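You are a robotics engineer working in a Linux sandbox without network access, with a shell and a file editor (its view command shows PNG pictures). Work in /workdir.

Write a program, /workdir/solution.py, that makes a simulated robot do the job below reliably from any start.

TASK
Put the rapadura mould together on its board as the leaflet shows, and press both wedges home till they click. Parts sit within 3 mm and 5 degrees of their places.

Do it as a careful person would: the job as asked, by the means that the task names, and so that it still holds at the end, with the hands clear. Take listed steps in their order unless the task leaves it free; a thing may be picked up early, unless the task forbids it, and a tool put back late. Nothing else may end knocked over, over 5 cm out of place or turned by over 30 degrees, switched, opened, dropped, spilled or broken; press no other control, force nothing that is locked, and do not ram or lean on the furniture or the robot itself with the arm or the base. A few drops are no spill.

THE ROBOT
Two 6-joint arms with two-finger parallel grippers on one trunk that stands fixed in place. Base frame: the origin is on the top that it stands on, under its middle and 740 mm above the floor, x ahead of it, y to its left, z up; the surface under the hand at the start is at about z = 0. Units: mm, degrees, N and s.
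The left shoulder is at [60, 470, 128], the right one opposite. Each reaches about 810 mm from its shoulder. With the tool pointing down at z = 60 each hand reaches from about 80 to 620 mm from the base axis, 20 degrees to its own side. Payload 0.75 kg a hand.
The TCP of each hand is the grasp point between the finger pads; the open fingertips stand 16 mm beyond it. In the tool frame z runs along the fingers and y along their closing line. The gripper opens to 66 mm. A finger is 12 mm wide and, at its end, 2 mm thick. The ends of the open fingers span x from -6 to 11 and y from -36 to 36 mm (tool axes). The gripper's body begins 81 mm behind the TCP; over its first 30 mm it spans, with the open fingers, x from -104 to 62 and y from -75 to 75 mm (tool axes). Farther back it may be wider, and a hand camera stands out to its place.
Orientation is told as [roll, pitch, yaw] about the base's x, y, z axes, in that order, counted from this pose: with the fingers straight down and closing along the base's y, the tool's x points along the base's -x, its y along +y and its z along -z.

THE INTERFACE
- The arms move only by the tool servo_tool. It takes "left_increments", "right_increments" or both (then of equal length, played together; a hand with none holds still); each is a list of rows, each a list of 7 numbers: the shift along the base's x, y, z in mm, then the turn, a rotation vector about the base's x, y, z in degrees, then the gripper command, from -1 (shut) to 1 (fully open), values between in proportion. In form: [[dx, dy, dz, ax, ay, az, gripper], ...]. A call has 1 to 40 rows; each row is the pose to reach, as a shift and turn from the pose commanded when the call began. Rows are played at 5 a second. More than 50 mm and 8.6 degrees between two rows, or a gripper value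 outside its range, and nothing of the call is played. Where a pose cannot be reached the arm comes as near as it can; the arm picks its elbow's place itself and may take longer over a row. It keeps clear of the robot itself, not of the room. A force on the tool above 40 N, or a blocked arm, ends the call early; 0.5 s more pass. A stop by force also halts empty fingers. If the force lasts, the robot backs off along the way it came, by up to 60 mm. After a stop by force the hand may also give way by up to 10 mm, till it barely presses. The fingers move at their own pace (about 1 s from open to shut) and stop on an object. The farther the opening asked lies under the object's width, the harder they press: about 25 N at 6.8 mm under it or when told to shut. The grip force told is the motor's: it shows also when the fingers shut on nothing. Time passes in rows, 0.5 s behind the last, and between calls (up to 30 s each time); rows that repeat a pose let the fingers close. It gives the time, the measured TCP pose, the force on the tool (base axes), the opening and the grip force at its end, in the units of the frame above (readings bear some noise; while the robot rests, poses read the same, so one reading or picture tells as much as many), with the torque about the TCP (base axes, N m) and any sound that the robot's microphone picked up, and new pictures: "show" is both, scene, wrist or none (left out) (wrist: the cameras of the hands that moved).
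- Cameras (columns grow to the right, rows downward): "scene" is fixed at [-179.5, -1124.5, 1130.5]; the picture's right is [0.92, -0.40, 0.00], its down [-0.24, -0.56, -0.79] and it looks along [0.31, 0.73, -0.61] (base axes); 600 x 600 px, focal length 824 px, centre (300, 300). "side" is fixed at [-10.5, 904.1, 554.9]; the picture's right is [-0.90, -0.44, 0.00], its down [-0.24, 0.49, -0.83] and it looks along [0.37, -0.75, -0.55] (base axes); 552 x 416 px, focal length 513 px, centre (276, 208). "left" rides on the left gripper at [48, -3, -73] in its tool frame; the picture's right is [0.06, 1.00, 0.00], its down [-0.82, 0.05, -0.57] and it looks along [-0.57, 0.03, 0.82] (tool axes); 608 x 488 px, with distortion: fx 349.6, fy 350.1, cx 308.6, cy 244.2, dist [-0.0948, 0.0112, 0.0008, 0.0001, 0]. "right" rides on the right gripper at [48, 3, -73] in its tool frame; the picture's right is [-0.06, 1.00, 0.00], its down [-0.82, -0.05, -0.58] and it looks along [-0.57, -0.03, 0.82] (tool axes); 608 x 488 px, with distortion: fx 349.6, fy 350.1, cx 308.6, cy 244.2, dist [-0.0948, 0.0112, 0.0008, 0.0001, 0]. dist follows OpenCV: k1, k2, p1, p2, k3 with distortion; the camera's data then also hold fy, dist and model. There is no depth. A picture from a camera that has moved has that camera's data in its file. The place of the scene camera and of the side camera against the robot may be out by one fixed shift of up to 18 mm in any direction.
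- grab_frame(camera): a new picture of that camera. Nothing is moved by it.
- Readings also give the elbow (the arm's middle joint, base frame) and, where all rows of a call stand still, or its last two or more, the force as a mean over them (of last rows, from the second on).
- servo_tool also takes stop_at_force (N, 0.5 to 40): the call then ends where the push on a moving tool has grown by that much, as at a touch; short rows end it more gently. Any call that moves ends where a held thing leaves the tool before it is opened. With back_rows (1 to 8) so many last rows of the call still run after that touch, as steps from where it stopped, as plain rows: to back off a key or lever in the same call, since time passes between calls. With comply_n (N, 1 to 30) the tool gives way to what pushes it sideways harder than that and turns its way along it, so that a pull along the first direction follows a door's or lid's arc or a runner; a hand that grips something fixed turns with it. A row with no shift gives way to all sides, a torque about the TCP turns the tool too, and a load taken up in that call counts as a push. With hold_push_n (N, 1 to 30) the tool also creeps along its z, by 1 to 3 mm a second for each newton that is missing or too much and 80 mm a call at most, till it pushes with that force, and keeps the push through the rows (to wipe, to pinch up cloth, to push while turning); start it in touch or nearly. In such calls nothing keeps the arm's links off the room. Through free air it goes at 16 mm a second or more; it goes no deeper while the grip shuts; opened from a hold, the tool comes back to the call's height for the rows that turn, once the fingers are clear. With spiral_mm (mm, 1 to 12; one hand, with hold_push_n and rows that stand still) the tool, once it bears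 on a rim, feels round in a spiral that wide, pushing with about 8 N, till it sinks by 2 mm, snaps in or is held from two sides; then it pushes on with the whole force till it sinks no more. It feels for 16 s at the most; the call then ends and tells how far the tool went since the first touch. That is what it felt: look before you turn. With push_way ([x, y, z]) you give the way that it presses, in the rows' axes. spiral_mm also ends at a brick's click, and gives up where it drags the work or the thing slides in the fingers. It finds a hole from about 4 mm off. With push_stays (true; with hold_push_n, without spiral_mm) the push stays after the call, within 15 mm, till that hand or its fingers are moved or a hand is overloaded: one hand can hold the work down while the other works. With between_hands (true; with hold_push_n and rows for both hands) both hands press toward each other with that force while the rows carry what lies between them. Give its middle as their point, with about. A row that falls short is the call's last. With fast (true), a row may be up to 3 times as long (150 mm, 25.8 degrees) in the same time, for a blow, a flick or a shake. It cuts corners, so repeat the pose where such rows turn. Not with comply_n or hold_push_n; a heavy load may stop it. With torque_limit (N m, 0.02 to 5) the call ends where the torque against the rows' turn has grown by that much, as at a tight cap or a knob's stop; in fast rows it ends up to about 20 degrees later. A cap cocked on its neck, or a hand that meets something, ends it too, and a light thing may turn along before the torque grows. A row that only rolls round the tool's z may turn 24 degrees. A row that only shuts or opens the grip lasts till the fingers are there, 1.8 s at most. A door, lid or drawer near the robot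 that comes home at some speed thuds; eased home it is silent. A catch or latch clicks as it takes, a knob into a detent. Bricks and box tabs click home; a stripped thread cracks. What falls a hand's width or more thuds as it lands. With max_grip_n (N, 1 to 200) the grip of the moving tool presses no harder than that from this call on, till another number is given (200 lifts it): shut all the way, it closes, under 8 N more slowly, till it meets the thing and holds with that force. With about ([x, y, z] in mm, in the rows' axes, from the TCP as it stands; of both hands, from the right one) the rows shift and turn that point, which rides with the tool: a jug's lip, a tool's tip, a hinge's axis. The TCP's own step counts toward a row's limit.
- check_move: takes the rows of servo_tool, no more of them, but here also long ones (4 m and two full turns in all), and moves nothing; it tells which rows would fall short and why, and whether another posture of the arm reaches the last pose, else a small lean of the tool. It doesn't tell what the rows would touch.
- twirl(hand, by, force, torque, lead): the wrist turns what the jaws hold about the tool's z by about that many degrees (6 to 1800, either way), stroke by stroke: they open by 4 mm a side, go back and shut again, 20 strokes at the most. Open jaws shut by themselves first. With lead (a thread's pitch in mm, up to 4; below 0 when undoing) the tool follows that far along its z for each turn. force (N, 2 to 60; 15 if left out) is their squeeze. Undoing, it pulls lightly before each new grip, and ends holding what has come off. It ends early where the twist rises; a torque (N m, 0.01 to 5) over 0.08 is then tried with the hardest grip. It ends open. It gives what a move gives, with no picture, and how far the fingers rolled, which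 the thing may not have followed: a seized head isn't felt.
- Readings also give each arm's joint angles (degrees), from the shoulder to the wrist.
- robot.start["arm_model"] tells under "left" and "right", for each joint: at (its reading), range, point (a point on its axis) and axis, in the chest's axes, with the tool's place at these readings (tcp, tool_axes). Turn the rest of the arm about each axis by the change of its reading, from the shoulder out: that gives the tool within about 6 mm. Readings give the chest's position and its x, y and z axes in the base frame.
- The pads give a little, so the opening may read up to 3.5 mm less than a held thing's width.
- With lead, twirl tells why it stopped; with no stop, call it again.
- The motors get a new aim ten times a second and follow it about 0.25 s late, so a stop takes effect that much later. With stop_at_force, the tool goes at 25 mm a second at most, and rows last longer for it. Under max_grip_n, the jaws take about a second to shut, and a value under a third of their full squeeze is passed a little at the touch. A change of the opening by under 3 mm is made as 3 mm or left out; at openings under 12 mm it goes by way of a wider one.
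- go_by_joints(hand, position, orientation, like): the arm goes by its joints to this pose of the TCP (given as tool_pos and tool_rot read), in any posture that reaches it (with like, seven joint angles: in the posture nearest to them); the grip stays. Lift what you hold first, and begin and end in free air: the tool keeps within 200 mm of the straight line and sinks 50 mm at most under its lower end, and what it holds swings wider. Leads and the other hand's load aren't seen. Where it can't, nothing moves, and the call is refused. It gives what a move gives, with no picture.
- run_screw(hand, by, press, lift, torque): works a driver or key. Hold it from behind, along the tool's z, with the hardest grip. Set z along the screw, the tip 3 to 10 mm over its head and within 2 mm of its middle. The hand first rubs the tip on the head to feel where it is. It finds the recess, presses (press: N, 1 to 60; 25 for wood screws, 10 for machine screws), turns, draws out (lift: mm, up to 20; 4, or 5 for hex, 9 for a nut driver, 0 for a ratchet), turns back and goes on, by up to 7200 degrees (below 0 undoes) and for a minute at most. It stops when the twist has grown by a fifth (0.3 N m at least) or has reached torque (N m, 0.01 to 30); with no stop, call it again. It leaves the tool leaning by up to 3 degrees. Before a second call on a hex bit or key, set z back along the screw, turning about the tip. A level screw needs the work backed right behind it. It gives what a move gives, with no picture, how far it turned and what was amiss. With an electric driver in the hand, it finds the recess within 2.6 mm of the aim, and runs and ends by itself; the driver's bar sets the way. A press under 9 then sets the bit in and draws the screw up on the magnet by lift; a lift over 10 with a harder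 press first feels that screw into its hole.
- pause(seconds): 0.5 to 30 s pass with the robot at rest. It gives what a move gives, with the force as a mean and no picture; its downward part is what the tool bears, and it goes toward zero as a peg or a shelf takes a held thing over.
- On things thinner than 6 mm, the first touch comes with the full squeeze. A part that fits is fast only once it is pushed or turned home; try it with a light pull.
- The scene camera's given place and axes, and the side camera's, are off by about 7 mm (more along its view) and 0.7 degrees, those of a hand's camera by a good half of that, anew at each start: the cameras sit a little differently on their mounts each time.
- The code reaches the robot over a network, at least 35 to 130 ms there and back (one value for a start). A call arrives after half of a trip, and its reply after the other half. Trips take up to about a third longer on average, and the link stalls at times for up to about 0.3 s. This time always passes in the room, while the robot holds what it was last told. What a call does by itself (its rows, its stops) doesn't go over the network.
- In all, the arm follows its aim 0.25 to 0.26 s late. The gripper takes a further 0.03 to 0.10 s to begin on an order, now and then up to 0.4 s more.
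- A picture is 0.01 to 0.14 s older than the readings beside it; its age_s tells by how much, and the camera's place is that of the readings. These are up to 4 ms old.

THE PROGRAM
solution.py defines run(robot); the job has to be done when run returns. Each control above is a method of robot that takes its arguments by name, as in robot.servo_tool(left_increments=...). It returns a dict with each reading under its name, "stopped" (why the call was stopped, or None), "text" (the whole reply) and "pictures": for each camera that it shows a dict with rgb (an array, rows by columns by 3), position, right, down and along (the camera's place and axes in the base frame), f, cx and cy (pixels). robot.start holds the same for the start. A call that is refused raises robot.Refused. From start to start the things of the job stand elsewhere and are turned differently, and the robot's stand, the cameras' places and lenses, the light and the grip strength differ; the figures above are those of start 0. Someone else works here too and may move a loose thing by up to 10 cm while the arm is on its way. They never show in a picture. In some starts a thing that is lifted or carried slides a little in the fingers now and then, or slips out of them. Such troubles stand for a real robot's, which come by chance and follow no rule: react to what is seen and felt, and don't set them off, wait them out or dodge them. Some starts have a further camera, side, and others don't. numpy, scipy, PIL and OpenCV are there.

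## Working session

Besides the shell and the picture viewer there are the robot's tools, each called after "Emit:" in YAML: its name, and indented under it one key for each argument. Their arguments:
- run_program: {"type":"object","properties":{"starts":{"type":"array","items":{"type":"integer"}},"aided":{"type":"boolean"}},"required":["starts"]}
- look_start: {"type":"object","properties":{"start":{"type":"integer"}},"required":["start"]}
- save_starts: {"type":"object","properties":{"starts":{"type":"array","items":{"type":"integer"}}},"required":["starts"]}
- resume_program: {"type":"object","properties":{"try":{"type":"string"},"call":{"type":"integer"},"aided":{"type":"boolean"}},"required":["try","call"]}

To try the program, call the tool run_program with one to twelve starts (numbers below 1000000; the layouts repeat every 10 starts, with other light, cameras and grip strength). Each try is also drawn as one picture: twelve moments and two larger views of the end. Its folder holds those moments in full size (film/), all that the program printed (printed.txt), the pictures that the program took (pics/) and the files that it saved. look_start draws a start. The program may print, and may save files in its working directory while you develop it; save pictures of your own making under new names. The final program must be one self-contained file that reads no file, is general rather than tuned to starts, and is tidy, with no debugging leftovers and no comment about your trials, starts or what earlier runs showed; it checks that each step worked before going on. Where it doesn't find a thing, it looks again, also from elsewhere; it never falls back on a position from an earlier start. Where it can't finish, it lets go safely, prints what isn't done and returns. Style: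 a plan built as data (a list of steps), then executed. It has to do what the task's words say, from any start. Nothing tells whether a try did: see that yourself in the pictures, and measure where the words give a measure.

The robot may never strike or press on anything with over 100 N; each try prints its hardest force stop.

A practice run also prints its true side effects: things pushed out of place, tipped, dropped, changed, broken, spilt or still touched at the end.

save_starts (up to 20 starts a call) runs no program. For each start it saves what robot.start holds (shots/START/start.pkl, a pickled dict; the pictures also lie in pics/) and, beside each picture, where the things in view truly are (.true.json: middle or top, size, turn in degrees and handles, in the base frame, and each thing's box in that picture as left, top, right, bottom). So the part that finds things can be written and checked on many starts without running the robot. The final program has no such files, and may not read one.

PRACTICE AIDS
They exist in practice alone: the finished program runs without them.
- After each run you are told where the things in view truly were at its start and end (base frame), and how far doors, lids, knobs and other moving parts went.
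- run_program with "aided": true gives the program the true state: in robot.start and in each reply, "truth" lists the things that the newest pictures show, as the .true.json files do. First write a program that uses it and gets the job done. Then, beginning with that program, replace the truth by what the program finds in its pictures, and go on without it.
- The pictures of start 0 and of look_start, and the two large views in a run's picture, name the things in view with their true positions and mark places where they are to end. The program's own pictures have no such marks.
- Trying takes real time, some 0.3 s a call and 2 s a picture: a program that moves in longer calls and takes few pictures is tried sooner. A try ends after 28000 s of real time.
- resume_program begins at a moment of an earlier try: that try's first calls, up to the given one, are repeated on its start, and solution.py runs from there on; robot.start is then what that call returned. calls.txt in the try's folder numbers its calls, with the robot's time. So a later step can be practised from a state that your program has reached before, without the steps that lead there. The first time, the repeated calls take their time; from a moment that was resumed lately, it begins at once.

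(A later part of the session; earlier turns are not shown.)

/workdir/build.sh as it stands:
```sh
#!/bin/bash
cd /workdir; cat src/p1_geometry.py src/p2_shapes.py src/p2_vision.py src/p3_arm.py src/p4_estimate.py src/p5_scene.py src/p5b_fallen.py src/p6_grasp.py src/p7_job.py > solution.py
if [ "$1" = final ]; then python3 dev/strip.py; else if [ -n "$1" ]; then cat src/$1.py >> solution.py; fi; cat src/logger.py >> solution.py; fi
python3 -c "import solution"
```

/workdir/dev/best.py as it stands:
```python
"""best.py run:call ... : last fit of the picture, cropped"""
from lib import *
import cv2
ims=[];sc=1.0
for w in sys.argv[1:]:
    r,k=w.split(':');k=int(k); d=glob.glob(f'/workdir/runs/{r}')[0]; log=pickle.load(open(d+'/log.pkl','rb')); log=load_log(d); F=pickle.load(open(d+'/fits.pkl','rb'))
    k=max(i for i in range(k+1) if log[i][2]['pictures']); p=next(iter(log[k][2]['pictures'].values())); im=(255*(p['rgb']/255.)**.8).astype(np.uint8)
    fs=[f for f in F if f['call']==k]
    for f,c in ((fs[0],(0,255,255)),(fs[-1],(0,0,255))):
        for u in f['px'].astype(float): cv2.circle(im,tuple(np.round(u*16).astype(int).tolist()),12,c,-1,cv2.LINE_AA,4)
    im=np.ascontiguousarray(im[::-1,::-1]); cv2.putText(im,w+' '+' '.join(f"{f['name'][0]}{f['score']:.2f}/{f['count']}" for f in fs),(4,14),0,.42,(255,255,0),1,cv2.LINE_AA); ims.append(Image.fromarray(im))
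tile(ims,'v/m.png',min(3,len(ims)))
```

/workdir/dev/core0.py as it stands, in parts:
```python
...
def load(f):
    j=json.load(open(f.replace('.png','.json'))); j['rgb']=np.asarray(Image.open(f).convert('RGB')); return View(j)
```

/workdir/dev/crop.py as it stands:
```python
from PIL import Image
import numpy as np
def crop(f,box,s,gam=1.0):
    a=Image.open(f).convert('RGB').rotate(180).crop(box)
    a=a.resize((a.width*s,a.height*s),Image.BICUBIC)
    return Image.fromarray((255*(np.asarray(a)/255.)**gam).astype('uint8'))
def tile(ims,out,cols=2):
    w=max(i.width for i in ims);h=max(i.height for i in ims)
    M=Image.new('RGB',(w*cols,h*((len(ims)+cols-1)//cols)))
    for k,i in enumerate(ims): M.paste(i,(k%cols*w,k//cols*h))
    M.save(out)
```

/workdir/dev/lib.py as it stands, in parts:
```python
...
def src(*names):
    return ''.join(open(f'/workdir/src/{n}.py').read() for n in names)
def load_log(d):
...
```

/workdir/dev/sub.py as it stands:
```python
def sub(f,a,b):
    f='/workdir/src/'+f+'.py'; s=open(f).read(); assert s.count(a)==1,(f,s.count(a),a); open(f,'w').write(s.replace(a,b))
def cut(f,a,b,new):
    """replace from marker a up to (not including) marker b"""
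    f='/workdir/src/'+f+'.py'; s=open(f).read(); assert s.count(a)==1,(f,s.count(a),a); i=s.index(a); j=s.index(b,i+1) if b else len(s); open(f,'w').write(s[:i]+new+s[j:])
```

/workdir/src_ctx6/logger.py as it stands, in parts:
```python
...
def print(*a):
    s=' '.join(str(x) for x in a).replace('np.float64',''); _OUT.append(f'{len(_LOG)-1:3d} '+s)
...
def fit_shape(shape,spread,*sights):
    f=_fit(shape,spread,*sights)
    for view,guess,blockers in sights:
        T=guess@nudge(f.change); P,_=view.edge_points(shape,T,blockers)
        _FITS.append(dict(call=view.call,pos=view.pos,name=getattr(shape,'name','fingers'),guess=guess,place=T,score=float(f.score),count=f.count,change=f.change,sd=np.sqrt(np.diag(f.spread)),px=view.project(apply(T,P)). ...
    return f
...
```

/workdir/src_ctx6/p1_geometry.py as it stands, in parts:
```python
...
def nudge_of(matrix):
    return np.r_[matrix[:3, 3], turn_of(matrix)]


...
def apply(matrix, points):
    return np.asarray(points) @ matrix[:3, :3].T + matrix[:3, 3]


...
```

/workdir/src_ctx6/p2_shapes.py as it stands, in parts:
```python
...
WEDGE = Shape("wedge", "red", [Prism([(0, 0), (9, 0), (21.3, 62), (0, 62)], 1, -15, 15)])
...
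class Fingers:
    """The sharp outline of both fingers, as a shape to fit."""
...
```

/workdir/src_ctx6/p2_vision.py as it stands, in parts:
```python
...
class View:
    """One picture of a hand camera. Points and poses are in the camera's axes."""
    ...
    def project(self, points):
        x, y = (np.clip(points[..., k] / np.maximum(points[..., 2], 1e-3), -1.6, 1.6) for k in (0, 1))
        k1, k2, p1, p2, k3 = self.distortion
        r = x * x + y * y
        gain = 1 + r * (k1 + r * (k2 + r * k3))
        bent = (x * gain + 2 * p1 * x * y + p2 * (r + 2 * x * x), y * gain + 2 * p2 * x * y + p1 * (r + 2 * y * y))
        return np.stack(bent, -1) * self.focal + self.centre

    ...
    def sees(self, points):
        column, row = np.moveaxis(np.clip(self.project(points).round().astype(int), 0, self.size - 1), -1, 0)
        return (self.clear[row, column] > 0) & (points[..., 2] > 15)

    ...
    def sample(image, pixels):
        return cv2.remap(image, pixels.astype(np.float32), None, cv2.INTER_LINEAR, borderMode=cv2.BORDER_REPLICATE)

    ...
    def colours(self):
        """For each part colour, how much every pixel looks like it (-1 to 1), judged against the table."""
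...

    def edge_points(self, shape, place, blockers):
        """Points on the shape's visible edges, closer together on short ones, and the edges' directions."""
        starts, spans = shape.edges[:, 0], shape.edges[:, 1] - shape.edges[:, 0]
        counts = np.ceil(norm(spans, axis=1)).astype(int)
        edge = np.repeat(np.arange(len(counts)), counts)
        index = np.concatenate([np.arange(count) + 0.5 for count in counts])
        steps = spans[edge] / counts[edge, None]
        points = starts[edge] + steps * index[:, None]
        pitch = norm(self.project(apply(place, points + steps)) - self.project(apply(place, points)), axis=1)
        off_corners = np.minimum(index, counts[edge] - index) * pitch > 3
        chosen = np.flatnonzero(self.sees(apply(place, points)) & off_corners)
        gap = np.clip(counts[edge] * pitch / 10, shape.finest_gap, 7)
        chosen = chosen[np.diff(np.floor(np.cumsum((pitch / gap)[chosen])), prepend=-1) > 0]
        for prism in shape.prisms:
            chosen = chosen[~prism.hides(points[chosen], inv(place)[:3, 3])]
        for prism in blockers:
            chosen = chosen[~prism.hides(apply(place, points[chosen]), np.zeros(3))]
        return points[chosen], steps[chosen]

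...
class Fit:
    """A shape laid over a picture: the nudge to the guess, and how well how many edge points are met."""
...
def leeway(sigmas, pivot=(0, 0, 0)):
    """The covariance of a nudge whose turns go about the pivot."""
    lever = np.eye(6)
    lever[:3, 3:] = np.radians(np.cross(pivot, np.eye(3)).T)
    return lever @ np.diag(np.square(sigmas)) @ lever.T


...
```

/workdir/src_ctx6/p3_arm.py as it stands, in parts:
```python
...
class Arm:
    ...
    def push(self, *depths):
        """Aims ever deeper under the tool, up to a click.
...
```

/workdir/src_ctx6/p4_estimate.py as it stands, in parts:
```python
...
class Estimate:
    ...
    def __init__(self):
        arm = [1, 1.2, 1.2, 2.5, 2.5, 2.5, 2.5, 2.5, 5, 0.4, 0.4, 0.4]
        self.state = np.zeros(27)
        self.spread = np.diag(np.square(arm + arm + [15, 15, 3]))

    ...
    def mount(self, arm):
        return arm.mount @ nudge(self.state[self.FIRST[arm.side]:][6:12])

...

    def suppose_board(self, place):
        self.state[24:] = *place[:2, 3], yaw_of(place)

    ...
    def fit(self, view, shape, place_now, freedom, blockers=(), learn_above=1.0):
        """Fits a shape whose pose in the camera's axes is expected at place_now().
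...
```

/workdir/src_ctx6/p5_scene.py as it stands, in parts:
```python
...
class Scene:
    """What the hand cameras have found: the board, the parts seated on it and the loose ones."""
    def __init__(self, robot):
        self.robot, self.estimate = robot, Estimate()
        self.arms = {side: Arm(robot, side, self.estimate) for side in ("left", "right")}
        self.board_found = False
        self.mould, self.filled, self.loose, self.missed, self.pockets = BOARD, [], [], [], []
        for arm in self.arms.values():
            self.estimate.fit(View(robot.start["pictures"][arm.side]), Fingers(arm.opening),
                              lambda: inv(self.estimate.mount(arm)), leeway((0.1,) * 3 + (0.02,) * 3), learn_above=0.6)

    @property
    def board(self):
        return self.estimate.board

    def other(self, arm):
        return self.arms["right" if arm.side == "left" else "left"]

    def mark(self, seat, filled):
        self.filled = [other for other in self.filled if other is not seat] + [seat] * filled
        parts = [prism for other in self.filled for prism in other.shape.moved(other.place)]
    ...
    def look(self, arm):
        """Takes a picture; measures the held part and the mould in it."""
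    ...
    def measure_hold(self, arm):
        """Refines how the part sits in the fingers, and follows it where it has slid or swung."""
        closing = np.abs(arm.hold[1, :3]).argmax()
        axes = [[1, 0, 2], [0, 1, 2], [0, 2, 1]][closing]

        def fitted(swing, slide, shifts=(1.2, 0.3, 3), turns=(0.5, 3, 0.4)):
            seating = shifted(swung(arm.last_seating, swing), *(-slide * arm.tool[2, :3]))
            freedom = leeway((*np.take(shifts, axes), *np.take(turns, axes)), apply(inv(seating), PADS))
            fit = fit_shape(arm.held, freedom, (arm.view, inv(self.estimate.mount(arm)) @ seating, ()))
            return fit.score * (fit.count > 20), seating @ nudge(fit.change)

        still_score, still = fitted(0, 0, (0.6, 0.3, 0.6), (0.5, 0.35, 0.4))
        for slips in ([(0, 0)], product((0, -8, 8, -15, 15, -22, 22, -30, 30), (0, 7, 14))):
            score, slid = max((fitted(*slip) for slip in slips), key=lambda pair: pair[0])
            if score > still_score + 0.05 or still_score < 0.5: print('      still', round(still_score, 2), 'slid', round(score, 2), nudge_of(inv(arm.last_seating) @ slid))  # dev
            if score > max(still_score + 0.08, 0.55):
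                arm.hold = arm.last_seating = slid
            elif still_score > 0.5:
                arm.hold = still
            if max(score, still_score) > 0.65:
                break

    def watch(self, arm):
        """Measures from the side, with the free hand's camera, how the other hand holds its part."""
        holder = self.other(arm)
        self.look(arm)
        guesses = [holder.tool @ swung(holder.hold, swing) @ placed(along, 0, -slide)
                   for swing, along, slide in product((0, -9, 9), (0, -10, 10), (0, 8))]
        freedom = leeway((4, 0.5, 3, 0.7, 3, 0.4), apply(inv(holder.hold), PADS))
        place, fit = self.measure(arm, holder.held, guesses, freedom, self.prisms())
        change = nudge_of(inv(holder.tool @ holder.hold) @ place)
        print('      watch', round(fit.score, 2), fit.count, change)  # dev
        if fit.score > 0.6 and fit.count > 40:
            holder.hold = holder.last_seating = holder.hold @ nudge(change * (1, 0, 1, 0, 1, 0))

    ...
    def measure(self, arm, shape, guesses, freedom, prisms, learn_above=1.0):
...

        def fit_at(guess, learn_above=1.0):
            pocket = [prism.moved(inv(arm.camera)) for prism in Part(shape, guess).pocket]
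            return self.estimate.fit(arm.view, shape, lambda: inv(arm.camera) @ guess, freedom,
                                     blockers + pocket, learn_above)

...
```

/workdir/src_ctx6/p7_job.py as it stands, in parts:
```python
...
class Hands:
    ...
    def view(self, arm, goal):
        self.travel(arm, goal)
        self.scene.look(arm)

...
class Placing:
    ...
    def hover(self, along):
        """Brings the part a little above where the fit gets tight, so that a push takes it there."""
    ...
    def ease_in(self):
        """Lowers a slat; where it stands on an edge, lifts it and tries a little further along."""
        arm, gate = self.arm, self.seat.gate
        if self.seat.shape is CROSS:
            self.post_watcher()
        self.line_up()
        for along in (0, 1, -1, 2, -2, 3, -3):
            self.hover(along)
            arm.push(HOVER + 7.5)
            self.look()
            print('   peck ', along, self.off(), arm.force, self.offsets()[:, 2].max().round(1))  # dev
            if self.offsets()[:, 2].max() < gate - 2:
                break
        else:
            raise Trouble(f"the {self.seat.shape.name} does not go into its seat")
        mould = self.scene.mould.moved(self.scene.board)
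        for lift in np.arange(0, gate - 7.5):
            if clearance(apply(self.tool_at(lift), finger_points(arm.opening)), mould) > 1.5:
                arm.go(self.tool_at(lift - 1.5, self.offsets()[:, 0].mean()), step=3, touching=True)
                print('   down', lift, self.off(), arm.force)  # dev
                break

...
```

```bash
cd /workdir && grep -n "press wedge 2" runs/020_start64/out.txt | head; awk '/press wedge 2/{f=1} f' runs/020_start64/out.txt | head -90; cat dev/tr.py; cat dev/wedges.py
```

```text
150:430 press wedge 2 home
203:519 press wedge 2 home: TROUBLE the wedge is not home in its seat
205:527 press wedge 2 home
430 press wedge 2 home
430   chose [472.2  -9.9  37. ] [11.2  0.  55.9  0.  15.   0. ] 3.5
437    take 45 [ -6.8   1.8 -10.7  -0.8   2.    0.3]
442    take 32 [-0.6 -1.7 -6.3 -0.6  1.2 -0.1]
448    gripped 28.7 [ 0.7  0.7 -2.2]
452       still 0.7 slid 0.8 [-0.9 -0.1 -0.6 -0.1  1.  -0.1]
457    line up 0.98 [ 1.6 -0.3 41.6  0.   0.2 -0. ]
459    hover 0.5 2.54 [ 2.1  0.3  6.4  0.4  0.4 -0.3] [0.8 1.6 1.7]
460    hover 0.5 2.81 [ 2.4 -0.9  4.8  0.1  0.3 -0.2] [-3.2 -5.4 -0.2]
461    hover 0.5 2.68 [ 2.3 -0.8  4.8  0.1  0.3 -0.2] [-3.  -4.9 -0.6]
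462    hover 0.5 2.59 [ 2.2 -0.8  4.8  0.1  0.3 -0.2] [-2.7 -4.5 -0.3]
463    hover 0.5 2.47 [ 2.1 -0.7  4.8  0.1  0.3 -0.2] [-3.9 -5.  -0.2]
464    push 12 [-1.4  0.2 -5.5  0.  -0.1 -0. ] [2.  5.4 4. ]
465    push 16 [-1.9  0.2 -6.6  0.   0.1 -0. ] [1.7 4.3 8.3]
466    push 20 [-1.9  0.2 -6.6  0.   0.2 -0.1] [-4.2 -4.7  6.9]
467    push 24 [-1.7  0.2 -6.7  0.   0.2 -0.1] [ 1.7  3.9 14.1]
468    push 28 [-1.6  0.2 -6.8  0.   0.2 -0. ] [ 0.4  2.2 16.5]
469    push 32 [-1.5  0.3 -6.7 -0.1  0.3 -0. ] [-6.1 -7.6 12.7]
470    push 36 [-1.5  0.6 -6.8  0.   0.4 -0.1] [ 1.   0.5 21.7]
471    push 40 [-1.4  0.9 -6.8  0.   0.4 -0.2] [-2.7 -2.9 20.7]
474       still 0.38 slid 0.76 [-2.   0.   0.6  0.   2.2  0. ]
474    line up 1.95 [ 0.6  0.  43.  -0.   2.3 -0.2]
479    line up 1.05 [ 1.5  0.  45.8  0.2  0.3  0.2]
481    hover 2 2.1 [ 2.6 -1.9  3.1 -0.1  0.2 -0.2] [3.1 3.9 2.6]
482    hover 2 1.46 [ 2.6 -1.1  2.5  0.1  0.2  0. ] [2.8 4.6 2.3]
483    hover 2 1.42 [ 2.6 -1.1  2.2  0.1  0.2  0. ] [2.2 4.6 1.9]
484    hover 2 1.48 [ 2.6 -1.2  2.   0.1  0.2  0.1] [3.1 3.2 2.1]
485    hover 2 1.7 [ 2.7 -1.4  2.4  0.2  0.1  0. ] [-4.2 -5.5 -2.2]
486    push 12 [-1.4  0.7 -4.3  0.1  0.2 -0. ] [2.8 4.5 7.8]
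487    push 16 [-1.3  0.7 -4.3  0.2  0.3 -0.1] [ 2.   3.5 12.6]
488    push 20 [-1.2  0.8 -4.4  0.2  0.3 -0.1] [ 4.8  7.6 16.3]
489    push 24 [-1.1  0.8 -4.4  0.2  0.3 -0.1] [ 4.1  5.5 17.8]
490    push 28 [-1.1  0.8 -4.5  0.2  0.3 -0.2] [ 1.  -0.6 17.3]
491    push 32 [-1.1  0.8 -4.5  0.2  0.3 -0.2] [ 0.2 -0.4 19.3]
492    push 36 [-1.1  0.8 -4.5  0.2  0.3 -0.2] [-4.4 -6.9 17.9]
493    push 40 [-1.1  1.  -4.6  0.3  0.3 -0.1] [ 2.   2.8 26.3]
496       still 0.37 slid 0.81 [-2.4  0.   0.4 -0.   2.8 -0. ]
496    line up 2.54 [-0.  -0.4 43.8 -0.1  2.9  0. ]
499    line up 0.43 [ 2.1  0.1 43.3  0.  -0.   0.1]
501    hover -1 2.68 [ 0.3 -1.5  5.3  0.1  0.1  0.1] [1.4 3.  2.1]
502    hover -1 1.66 [-0.2 -0.9  3.4  0.2  0.3  0.1] [-7.  -9.9 -3.1]
503    hover -1 1.52 [-0.4 -0.9  3.5  0.2  0.3  0.1] [-3.5 -4.8  0. ]
504    hover -1 1.47 [-0.4 -0.8  3.5  0.2  0.3  0.1] [-2.6 -4.1 -0.8]
505    hover -1 1.59 [-0.8 -1.1  5.   0.1  0.3 -0.2] [ -7.3 -10.8  -2.5]
506    push 12 [-0.5 -0.9 -5.3 -0.4  0.2 -0.1] [-2.8 -5.   4.6]
507    push 16 [-0.3 -0.6 -5.4 -0.4  0.2 -0.1] [-5.8 -9.6  4.2]
508    push 20 [-0.2 -0.5 -5.3 -0.3  0.2 -0.1] [ 3.4  3.8 16.1]
509    push 24 [-0.1 -0.4 -5.3 -0.2  0.3 -0.1] [-4.2 -6.1 10.3]
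510    push 28 [-0.1 -0.3 -5.4 -0.2  0.3 -0.1] [-4.6 -6.8 15.2]
511    push 32 [-0.   0.  -6.8 -0.3  0.4 -0.1] [-0.1 -2.5 17.9]
512    push 36 [ 0.1  0.  -6.8 -0.3  0.4 -0.1] [-4.1 -6.9 14.9]
513    push 40 [ 0.1  0.2 -6.8 -0.2  0.4 -0.1] [ 3.3  2.8 24.9]
519      in seat 0.84 58 [-0.6 -1.9  0.5 -0.3  4.5 -0. ]
519 press wedge 2 home: TROUBLE the wedge is not home in its seat
519 recover
527 press wedge 2 home
527   chose [351.1  25.7  60.5] [  5.4   0.   57.5  23.5  -0.  178.5] 3.4
534      confirm 0.93 57 [-1.1  0.   0.1 -0.   1.1 -0. ]
534    take 45 [ 0.5  0.1 -2.2  1.  -0.2 -0.1]
540    gripped 29.0 [-0.4  1.  -0.5]
544       still 0.61 slid 0.79 [ 0.8 -0.1 -0.9 -0.  -1.4 -0. ]
549       still 0.73 slid 0.81 [-0.9  0.1  0.2  0.1  1.  -0.1]
549    line up 1.98 [ 1.2  1.7 42.   0.4  0.2 -0.4]
553       still 0.72 slid 0.8 [-0.9  0.   0.2  0.1  0.9 -0.1]
553    line up 0.59 [ 2.1  0.4 43.7  0.2  0.7  0.1]
555    hover 0.5 1.09 [1.2 0.3 2.7 0.4 0.3 0. ] [3.  3.5 2.9]
556    hover 0.5 1.03 [ 1.1 -0.   2.7  0.2  0.1  0.1] [-5.  -7.9 -3.2]
557    hover 0.5 0.54 [-0.1 -0.3  3.1  0.1  0.4 -0. ] [ 2.9  3.  -0.2]
558    push 12 [ 0.6 -0.5 -2.5 -0.1  0.  -0.1] [-1.5 -2.3  8.9]
559    push 16 [ 0.7 -0.3 -2.6  0.   0.1 -0.1] [-5.1 -7.6  9.2]
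560    push 20 [ 0.9 -0.2 -2.6  0.1  0.3 -0.2] [ 0.1 -0.7 13.5]
561    push 24 [ 0.8  0.1 -2.7 -0.1  0.4  0. ] [-5.9 -8.2 14.9]
562    !! None snap 28.7 [353.9  32.6  88. ]
566 clear the hands
567 The mould is together, and both wedges have clicked.
"""tr.py run from to name: truth changes"""
from lib import *
d=glob.glob(f'/workdir/runs/{sys.argv[1]}')[0]; log=pickle.load(open(d+'/log.pkl','rb')); last=set()
for k in range(max(int(sys.argv[2])-1,0),min(int(sys.argv[3])+1,len(log))):
    T={(t['name'],*map(int,t['centre']),int(t['yaw']),t['tilt']) for t in log[k][2].get('truth',[]) if len(sys.argv)<5 or sys.argv[4] in t['name']}
    if T-last and k>=int(sys.argv[2]): print(k,log[k][0][:5],sorted(T-last))
    last|=T
from lib import *
import re
for d in sorted(glob.glob(f'/workdir/runs/{sys.argv[1]}_*')):
    log=pickle.load(open(d+'/log.pkl','rb')); out=open(d+'/out.txt').read().split('\n')
    rows=[]
    for l in out:
        m=re.match(r'\s*(\d+)\s+push (\d+) (\[.*?\]) (\[.*\])',l)
        if 'chose' in l: last=l
        if m:
            k=int(m[1]); 
            def w(k):
                T=[t for t in log[k][2].get('truth',[]) if t['name']=='wedge' and 20<t['centre'][1]<36 and t['centre'][2]<75 and t['centre'][0]<420]
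                tx=log[k][2]['right_tool_pos'][0]
                if not T: return None
                t=min(T,key=lambda t:abs(t['centre'][0]-tx)); x=t['centre'][0]; x0=min((287,353,337,403),key=lambda a:abs(a-x))
                return f"{x-x0:+.0f},{t['centre'][1]-27:+.0f},{t['centre'][2]-61:+.0f}/{t['tilt']}"
            if m[2]=='8': rows.append([d[-7:], last.split('] [')[1].split()[3:6], w(k-1)])
            rows[-1].append(f"{w(k)}F{float(m[4].strip('[]').split()[2]):.0f}"+('*' if 'snap' in log[k][2].get('heard','') else ''))
    for r in rows: print(*r)
```

```bash
cd /workdir/dev && python3 tr.py 020_start64 430 567 wedge; python3 tr.py 020_start64 0 567 board | head; python3 - <<'EOF'
from lib import *
log=pickle.load(open('/workdir/runs/020_start64/log.pkl','rb'))
for k in (457,474,479,496,499,553):
    print(k,[ (t['name'],t['centre'],t['yaw'],t['tilt']) for t in log[k][2].get('truth',[]) if t['name'] in('wedge',)], log[k][2].get('right_joint angles'))
print(log[457][2]['truth'][0])
EOF
```

```text
449 servo [('wedge', 473, -5, 59, -108, 0), ('wedge holder', 465, -27, 11, -108, 0)]
450 servo [('wedge', 465, -17, 140, -108, 1)]
451 servo [('wedge', 353, 29, 152, -90, 2)]
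453 servo [('wedge', 351, 27, 107, -90, 1)]
454 servo [('wedge', 353, 25, 104, -90, 1)]
455 servo [('wedge', 352, 27, 104, -90, 1)]
458 servo [('wedge', 352, 26, 82, -90, 1)]
459 servo [('wedge', 352, 26, 69, -90, 1)]
460 servo [('wedge', 351, 26, 68, -90, 1)]
463 servo [('wedge', 351, 27, 68, -90, 1)]
464 servo [('wedge', 350, 27, 62, -90, 1)]
465 servo [('wedge', 349, 27, 61, -90, 0)]
471 servo [('wedge', 349, 28, 61, -90, 0)]
472 servo [('wedge', 353, 27, 108, -90, 2)]
473 servo [('wedge', 352, 27, 105, -90, 2)]
475 servo [('wedge', 352, 28, 105, -90, 1)]
476 servo [('wedge', 353, 28, 107, -90, 1)]
477 servo [('wedge', 354, 27, 108, -90, 1)]
478 servo [('wedge', 352, 27, 109, -90, 1)]
480 servo [('wedge', 351, 26, 81, -90, 1)]
481 servo [('wedge', 350, 26, 66, -90, 0)]
482 servo [('wedge', 351, 26, 65, -90, 0)]
485 servo [('wedge', 350, 26, 65, -90, 1)]
494 servo [('wedge', 352, 26, 104, -90, 2)]
495 servo [('wedge', 352, 28, 106, -90, 3)]
497 servo [('wedge', 350, 28, 106, -90, 0)]
498 servo [('wedge', 352, 27, 106, -90, 1)]
500 servo [('wedge', 351, 26, 80, -90, 0)]
501 servo [('wedge', 351, 29, 68, -90, 0)]
502 servo [('wedge', 351, 29, 66, -90, 0)]
506 servo [('wedge', 350, 28, 62, -90, 0)]
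507 servo [('wedge', 350, 29, 62, -90, 0)]
508 servo [('wedge', 351, 29, 62, -90, 0)]
511 servo [('wedge', 351, 29, 61, -90, 0)]
512 servo [('wedge', 351, 30, 61, -90, 0)]
515 servo [('wedge', 351, 27, 61, -90, 5)]
540 servo [('wedge', 350, 27, 61, -90, 6)]
541 servo [('wedge', 350, 28, 80, -90, 4)]
542 servo [('wedge', 351, 29, 137, -90, 5)]
543 servo [('wedge', 353, 30, 143, -90, 1)]
544 grab_ [('wedge', 353, 30, 144, -90, 1)]
545 servo [('wedge', 352, 26, 103, -90, 0)]
548 servo [('wedge', 354, 27, 104, -90, 1)]
550 servo [('wedge', 352, 27, 104, -90, 0)]
551 servo [('wedge', 352, 26, 104, -90, 0)]
552 servo [('wedge', 353, 25, 105, -90, 1)]
554 servo [('wedge', 352, 24, 79, -90, 1)]
555 servo [('wedge', 352, 26, 64, -90, 1)]
556 servo [('wedge', 352, 27, 64, -90, 1)]
557 servo [('wedge', 352, 28, 65, -90, 1)]
558 servo [('wedge', 352, 27, 62, -90, 1)]
561 servo [('wedge', 353, 28, 62, -90, 0)]
562 servo [('wedge', 353, 28, 61, -90, 0)]
563 servo [('wedge', 353, 27, 61, -90, 0)]
457 [('wedge', [352.0, 27.0, 104.0], -90.0, 1), ('wedge', [287.0, 27.0, 61.0], -90.0, 0)] None
474 [('wedge', [352.0, 27.0, 105.0], -90.0, 2), ('wedge', [287.0, 27.0, 61.0], -90.0, 0)] None
479 [('wedge', [352.0, 27.0, 109.0], -90.0, 1), ('wedge', [287.0, 27.0, 61.0], -90.0, 0)] None
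496 [('wedge', [352.0, 28.0, 106.0], -90.0, 3), ('wedge', [287.0, 27.0, 61.0], -90.0, 0)] None
499 [('wedge', [352.0, 27.0, 106.0], -90.0, 1), ('wedge', [287.0, 27.0, 61.0], -90.0, 0)] None
553 [('wedge', [353.0, 25.0, 105.0], -90.0, 1), ('wedge', [287.0, 27.0, 61.0], -90.0, 0)] None
{'name': 'long slat', 'centre': [385.0, 151.0, 46.0], 'size': [280.0, 12.0, 41.0], 'yaw': 90.0, 'tilt': 0, 'foot_top_z': [25.0, 66.0]}
```

```bash
cd /workdir && python3 dev/best.py 020_start64:457 020_start64:479 020_start64:499 020_start64:553
```

```text
(no output)
```

View /workdir/v/m.png

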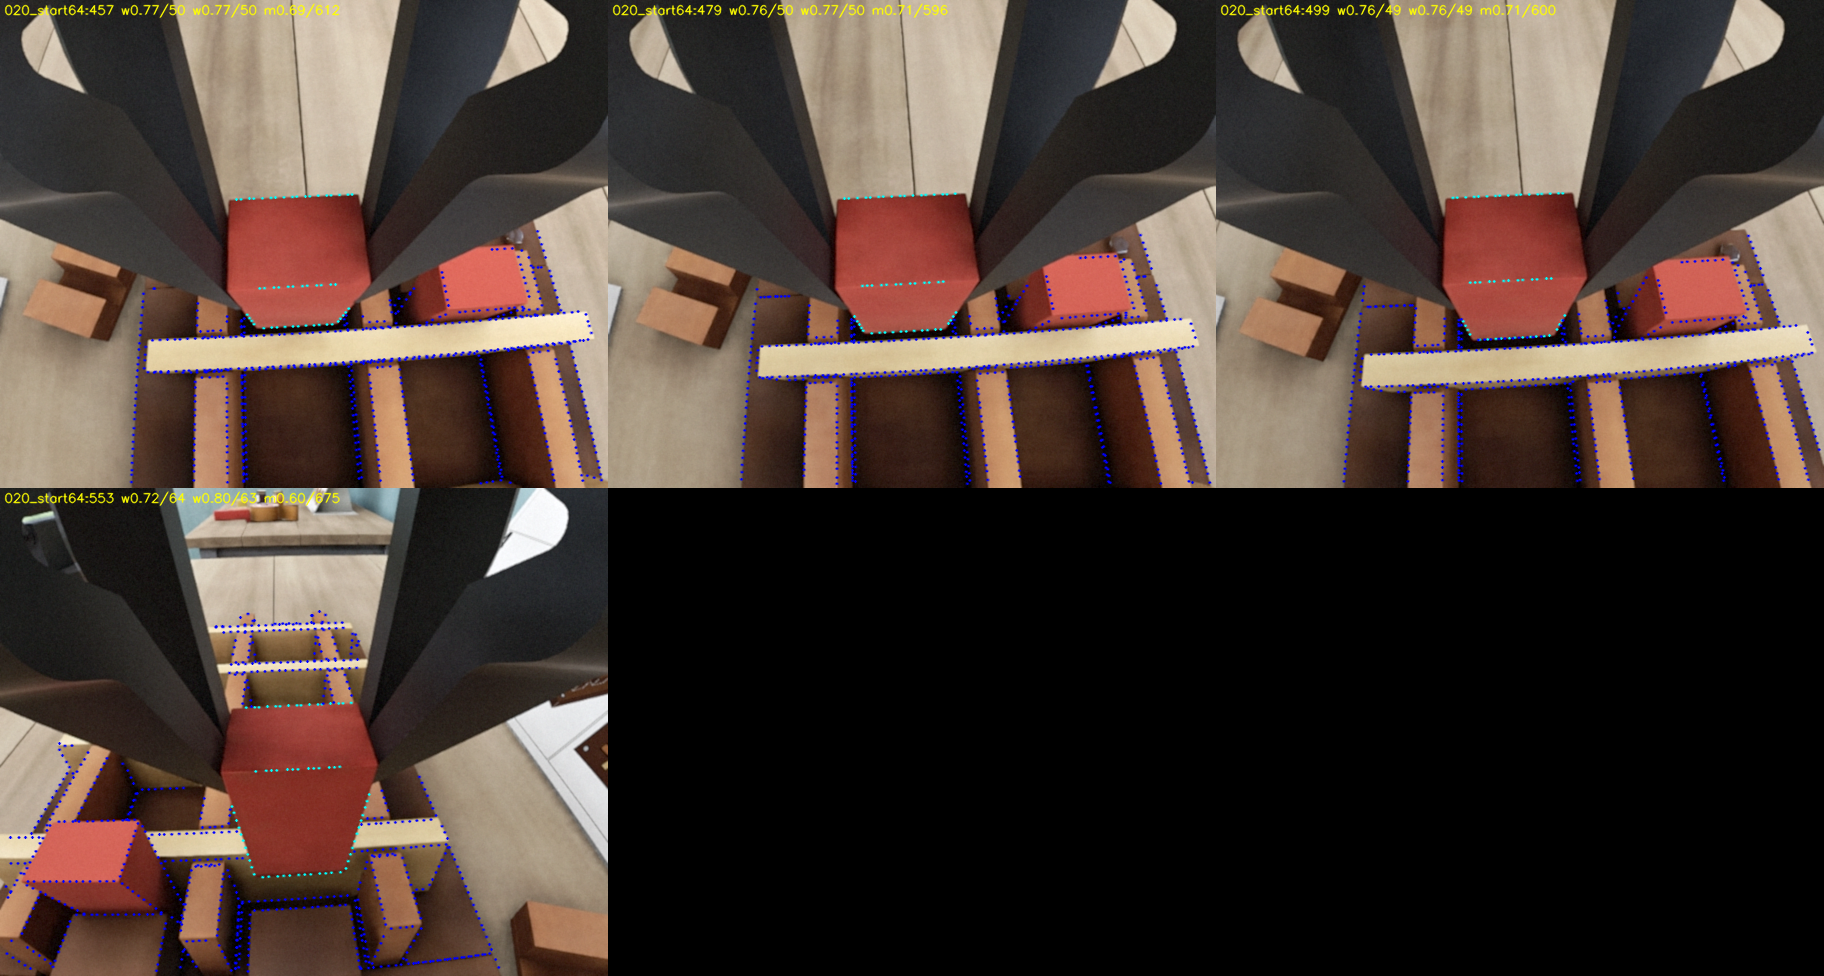

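```bash
cd /workdir/dev && python3 - <<'EOF'
from sub import *
sub('p5_scene','''        for arm in self.arms.values():
            self.estimate.fit(View(robot.start["pictures"][arm.side]), Fingers(arm.opening),
                              lambda: inv(self.estimate.mount(arm)), leeway((0.1,) * 3 + (0.02,) * 3), learn_above=0.6)
''','''        for arm in self.arms.values():
            self.find_mount(arm, View(robot.start["pictures"][arm.side]))

    def find_mount(self, arm, view):
        """Learns how the camera sits on the hand, from the fingers in its picture."""
        def fit_from(shift, learn_above=1.0):
            self.estimate.suppose_mount(arm, shift)
            return self.estimate.fit(view, Fingers(arm.opening), lambda: inv(self.estimate.mount(arm)),
                                     leeway((0.1,) * 3 + (0.02,) * 3), learn_above=learn_above)

        shifts = [(0, 0, 0), *product((-3, 3), (-3, 3), (-5, 5)), *product((-7, 0, 7), (-7, 0, 7), (0,))]
        fit_from(max(shifts, key=lambda shift: fit_from(shift).score - 0.005 * norm(shift)), learn_above=0.6)
''')
sub('p4_estimate','''    def suppose_board(self, place):''','''    def suppose_mount(self, arm, shift):
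        self.state[self.FIRST[arm.side]:][6:9] = shift

    def suppose_board(self, place):''')
sub('p4_estimate','2.5, 2.5, 2.5, 2.5, 2.5, 5, 0.4','2.5, 2.5, 2.5, 3, 3, 5, 0.4')
cut('p5_scene','        still_score, still = fitted','    def watch','''        best, hold = fitted(0, 0, (0.6, 0.3, 0.6), (0.5, 0.35, 0.4))
        if best > 0.5:
            arm.hold = hold
        for slips, least in (([(0, 0)], 0.55), (product((0, -8, 8, -15, 15, -22, 22, -30, 30), (0, 7, 14)), 0.65)):
            score, hold = max((fitted(*slip) for slip in slips), key=lambda pair: pair[0])
            if score > best + 0.05 or best < 0.5: print('      still', round(best, 2), 'slid', round(score, 2), nudge_of(inv(arm.last_seating) @ hold))  # dev
            if score > max(best + 0.08, least):
                arm.hold = arm.last_seating = hold
            best = max(best, score)
            if best > 0.65:
                break

''')
sub('p5_scene','''        def fit_at(guess, learn_above=1.0):
            pocket =''','''        def fit_at(guess, learn_above=1.0):
            if shape is WEDGE and not arm.view.shows(shape, inv(arm.camera) @ guess):
                return Fit(np.zeros(6), freedom, freedom)
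            pocket =''')
sub('p2_vision','''    def edge_points(self, shape, place, blockers):''','''    def shows(self, shape, place):
        """Whether the shape's colour is to be seen anywhere well inside its outline."""
        points = apply(place, 0.4 * shape.middle + 0.6 * shape.corners)
        return np.any(self.sees(points) & (self.sample(self.colours[shape.colour], self.project(points)[None]) > 0))

    def edge_points(self, shape, place, blockers):''')
sub('p7_job','''            self.hover(along)
            self.arm.push(*range(12, 41, 4))''','''            self.hover(along)
            self.look()
            self.hover(along)
            self.arm.push(*range(12, 41, 4))''')
EOF
cd /workdir && ./build.sh && cd dev && cat > t_fing2.py <<'EOF'
from lib import *
import types
S=types.ModuleType('S'); sys.modules['S']=S
exec(compile(src(*'p1_geometry p2_shapes p2_vision p3_arm p4_estimate p5_scene p5b_fallen p6_grasp p7_job'.split()),'sol','exec'),S.__dict__)
starts=[pickle.load(open(d,'rb')) for d in sorted(glob.glob('/workdir/shots/*/start.pkl'))]+[load_log('/workdir/runs/020_start75')[0][2]]
M=[];SC=[]
for st in starts:
    class R: start=st
    sc=S.Scene(R)
    for arm in sc.arms.values():
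        f=S.fit_shape(S.Fingers(arm.opening),S.leeway((0.1,)*3+(0.02,)*3),(S.View(st['pictures'][arm.side]),S.inv(sc.estimate.mount(arm)),()))
        M.append(sc.estimate.state[sc.estimate.FIRST[arm.side]:][6:12]); SC.append(f.score)
M=np.array(M); print(M.mean(0),M.std(0),np.abs(M).max(0)); print(np.sort(SC)[:10])
EOF
python3 t_fing2.py
```

```text
[-0.05  0.66 -0.02  0.05 -0.02 -0.04] [2.31 2.57 4.52 0.2  0.24 0.25] [ 5.95  7.34 11.3   0.64  0.65  0.68]
[0.9  0.92 0.92 0.92 0.92 0.92 0.92 0.92 0.93 0.93]
```

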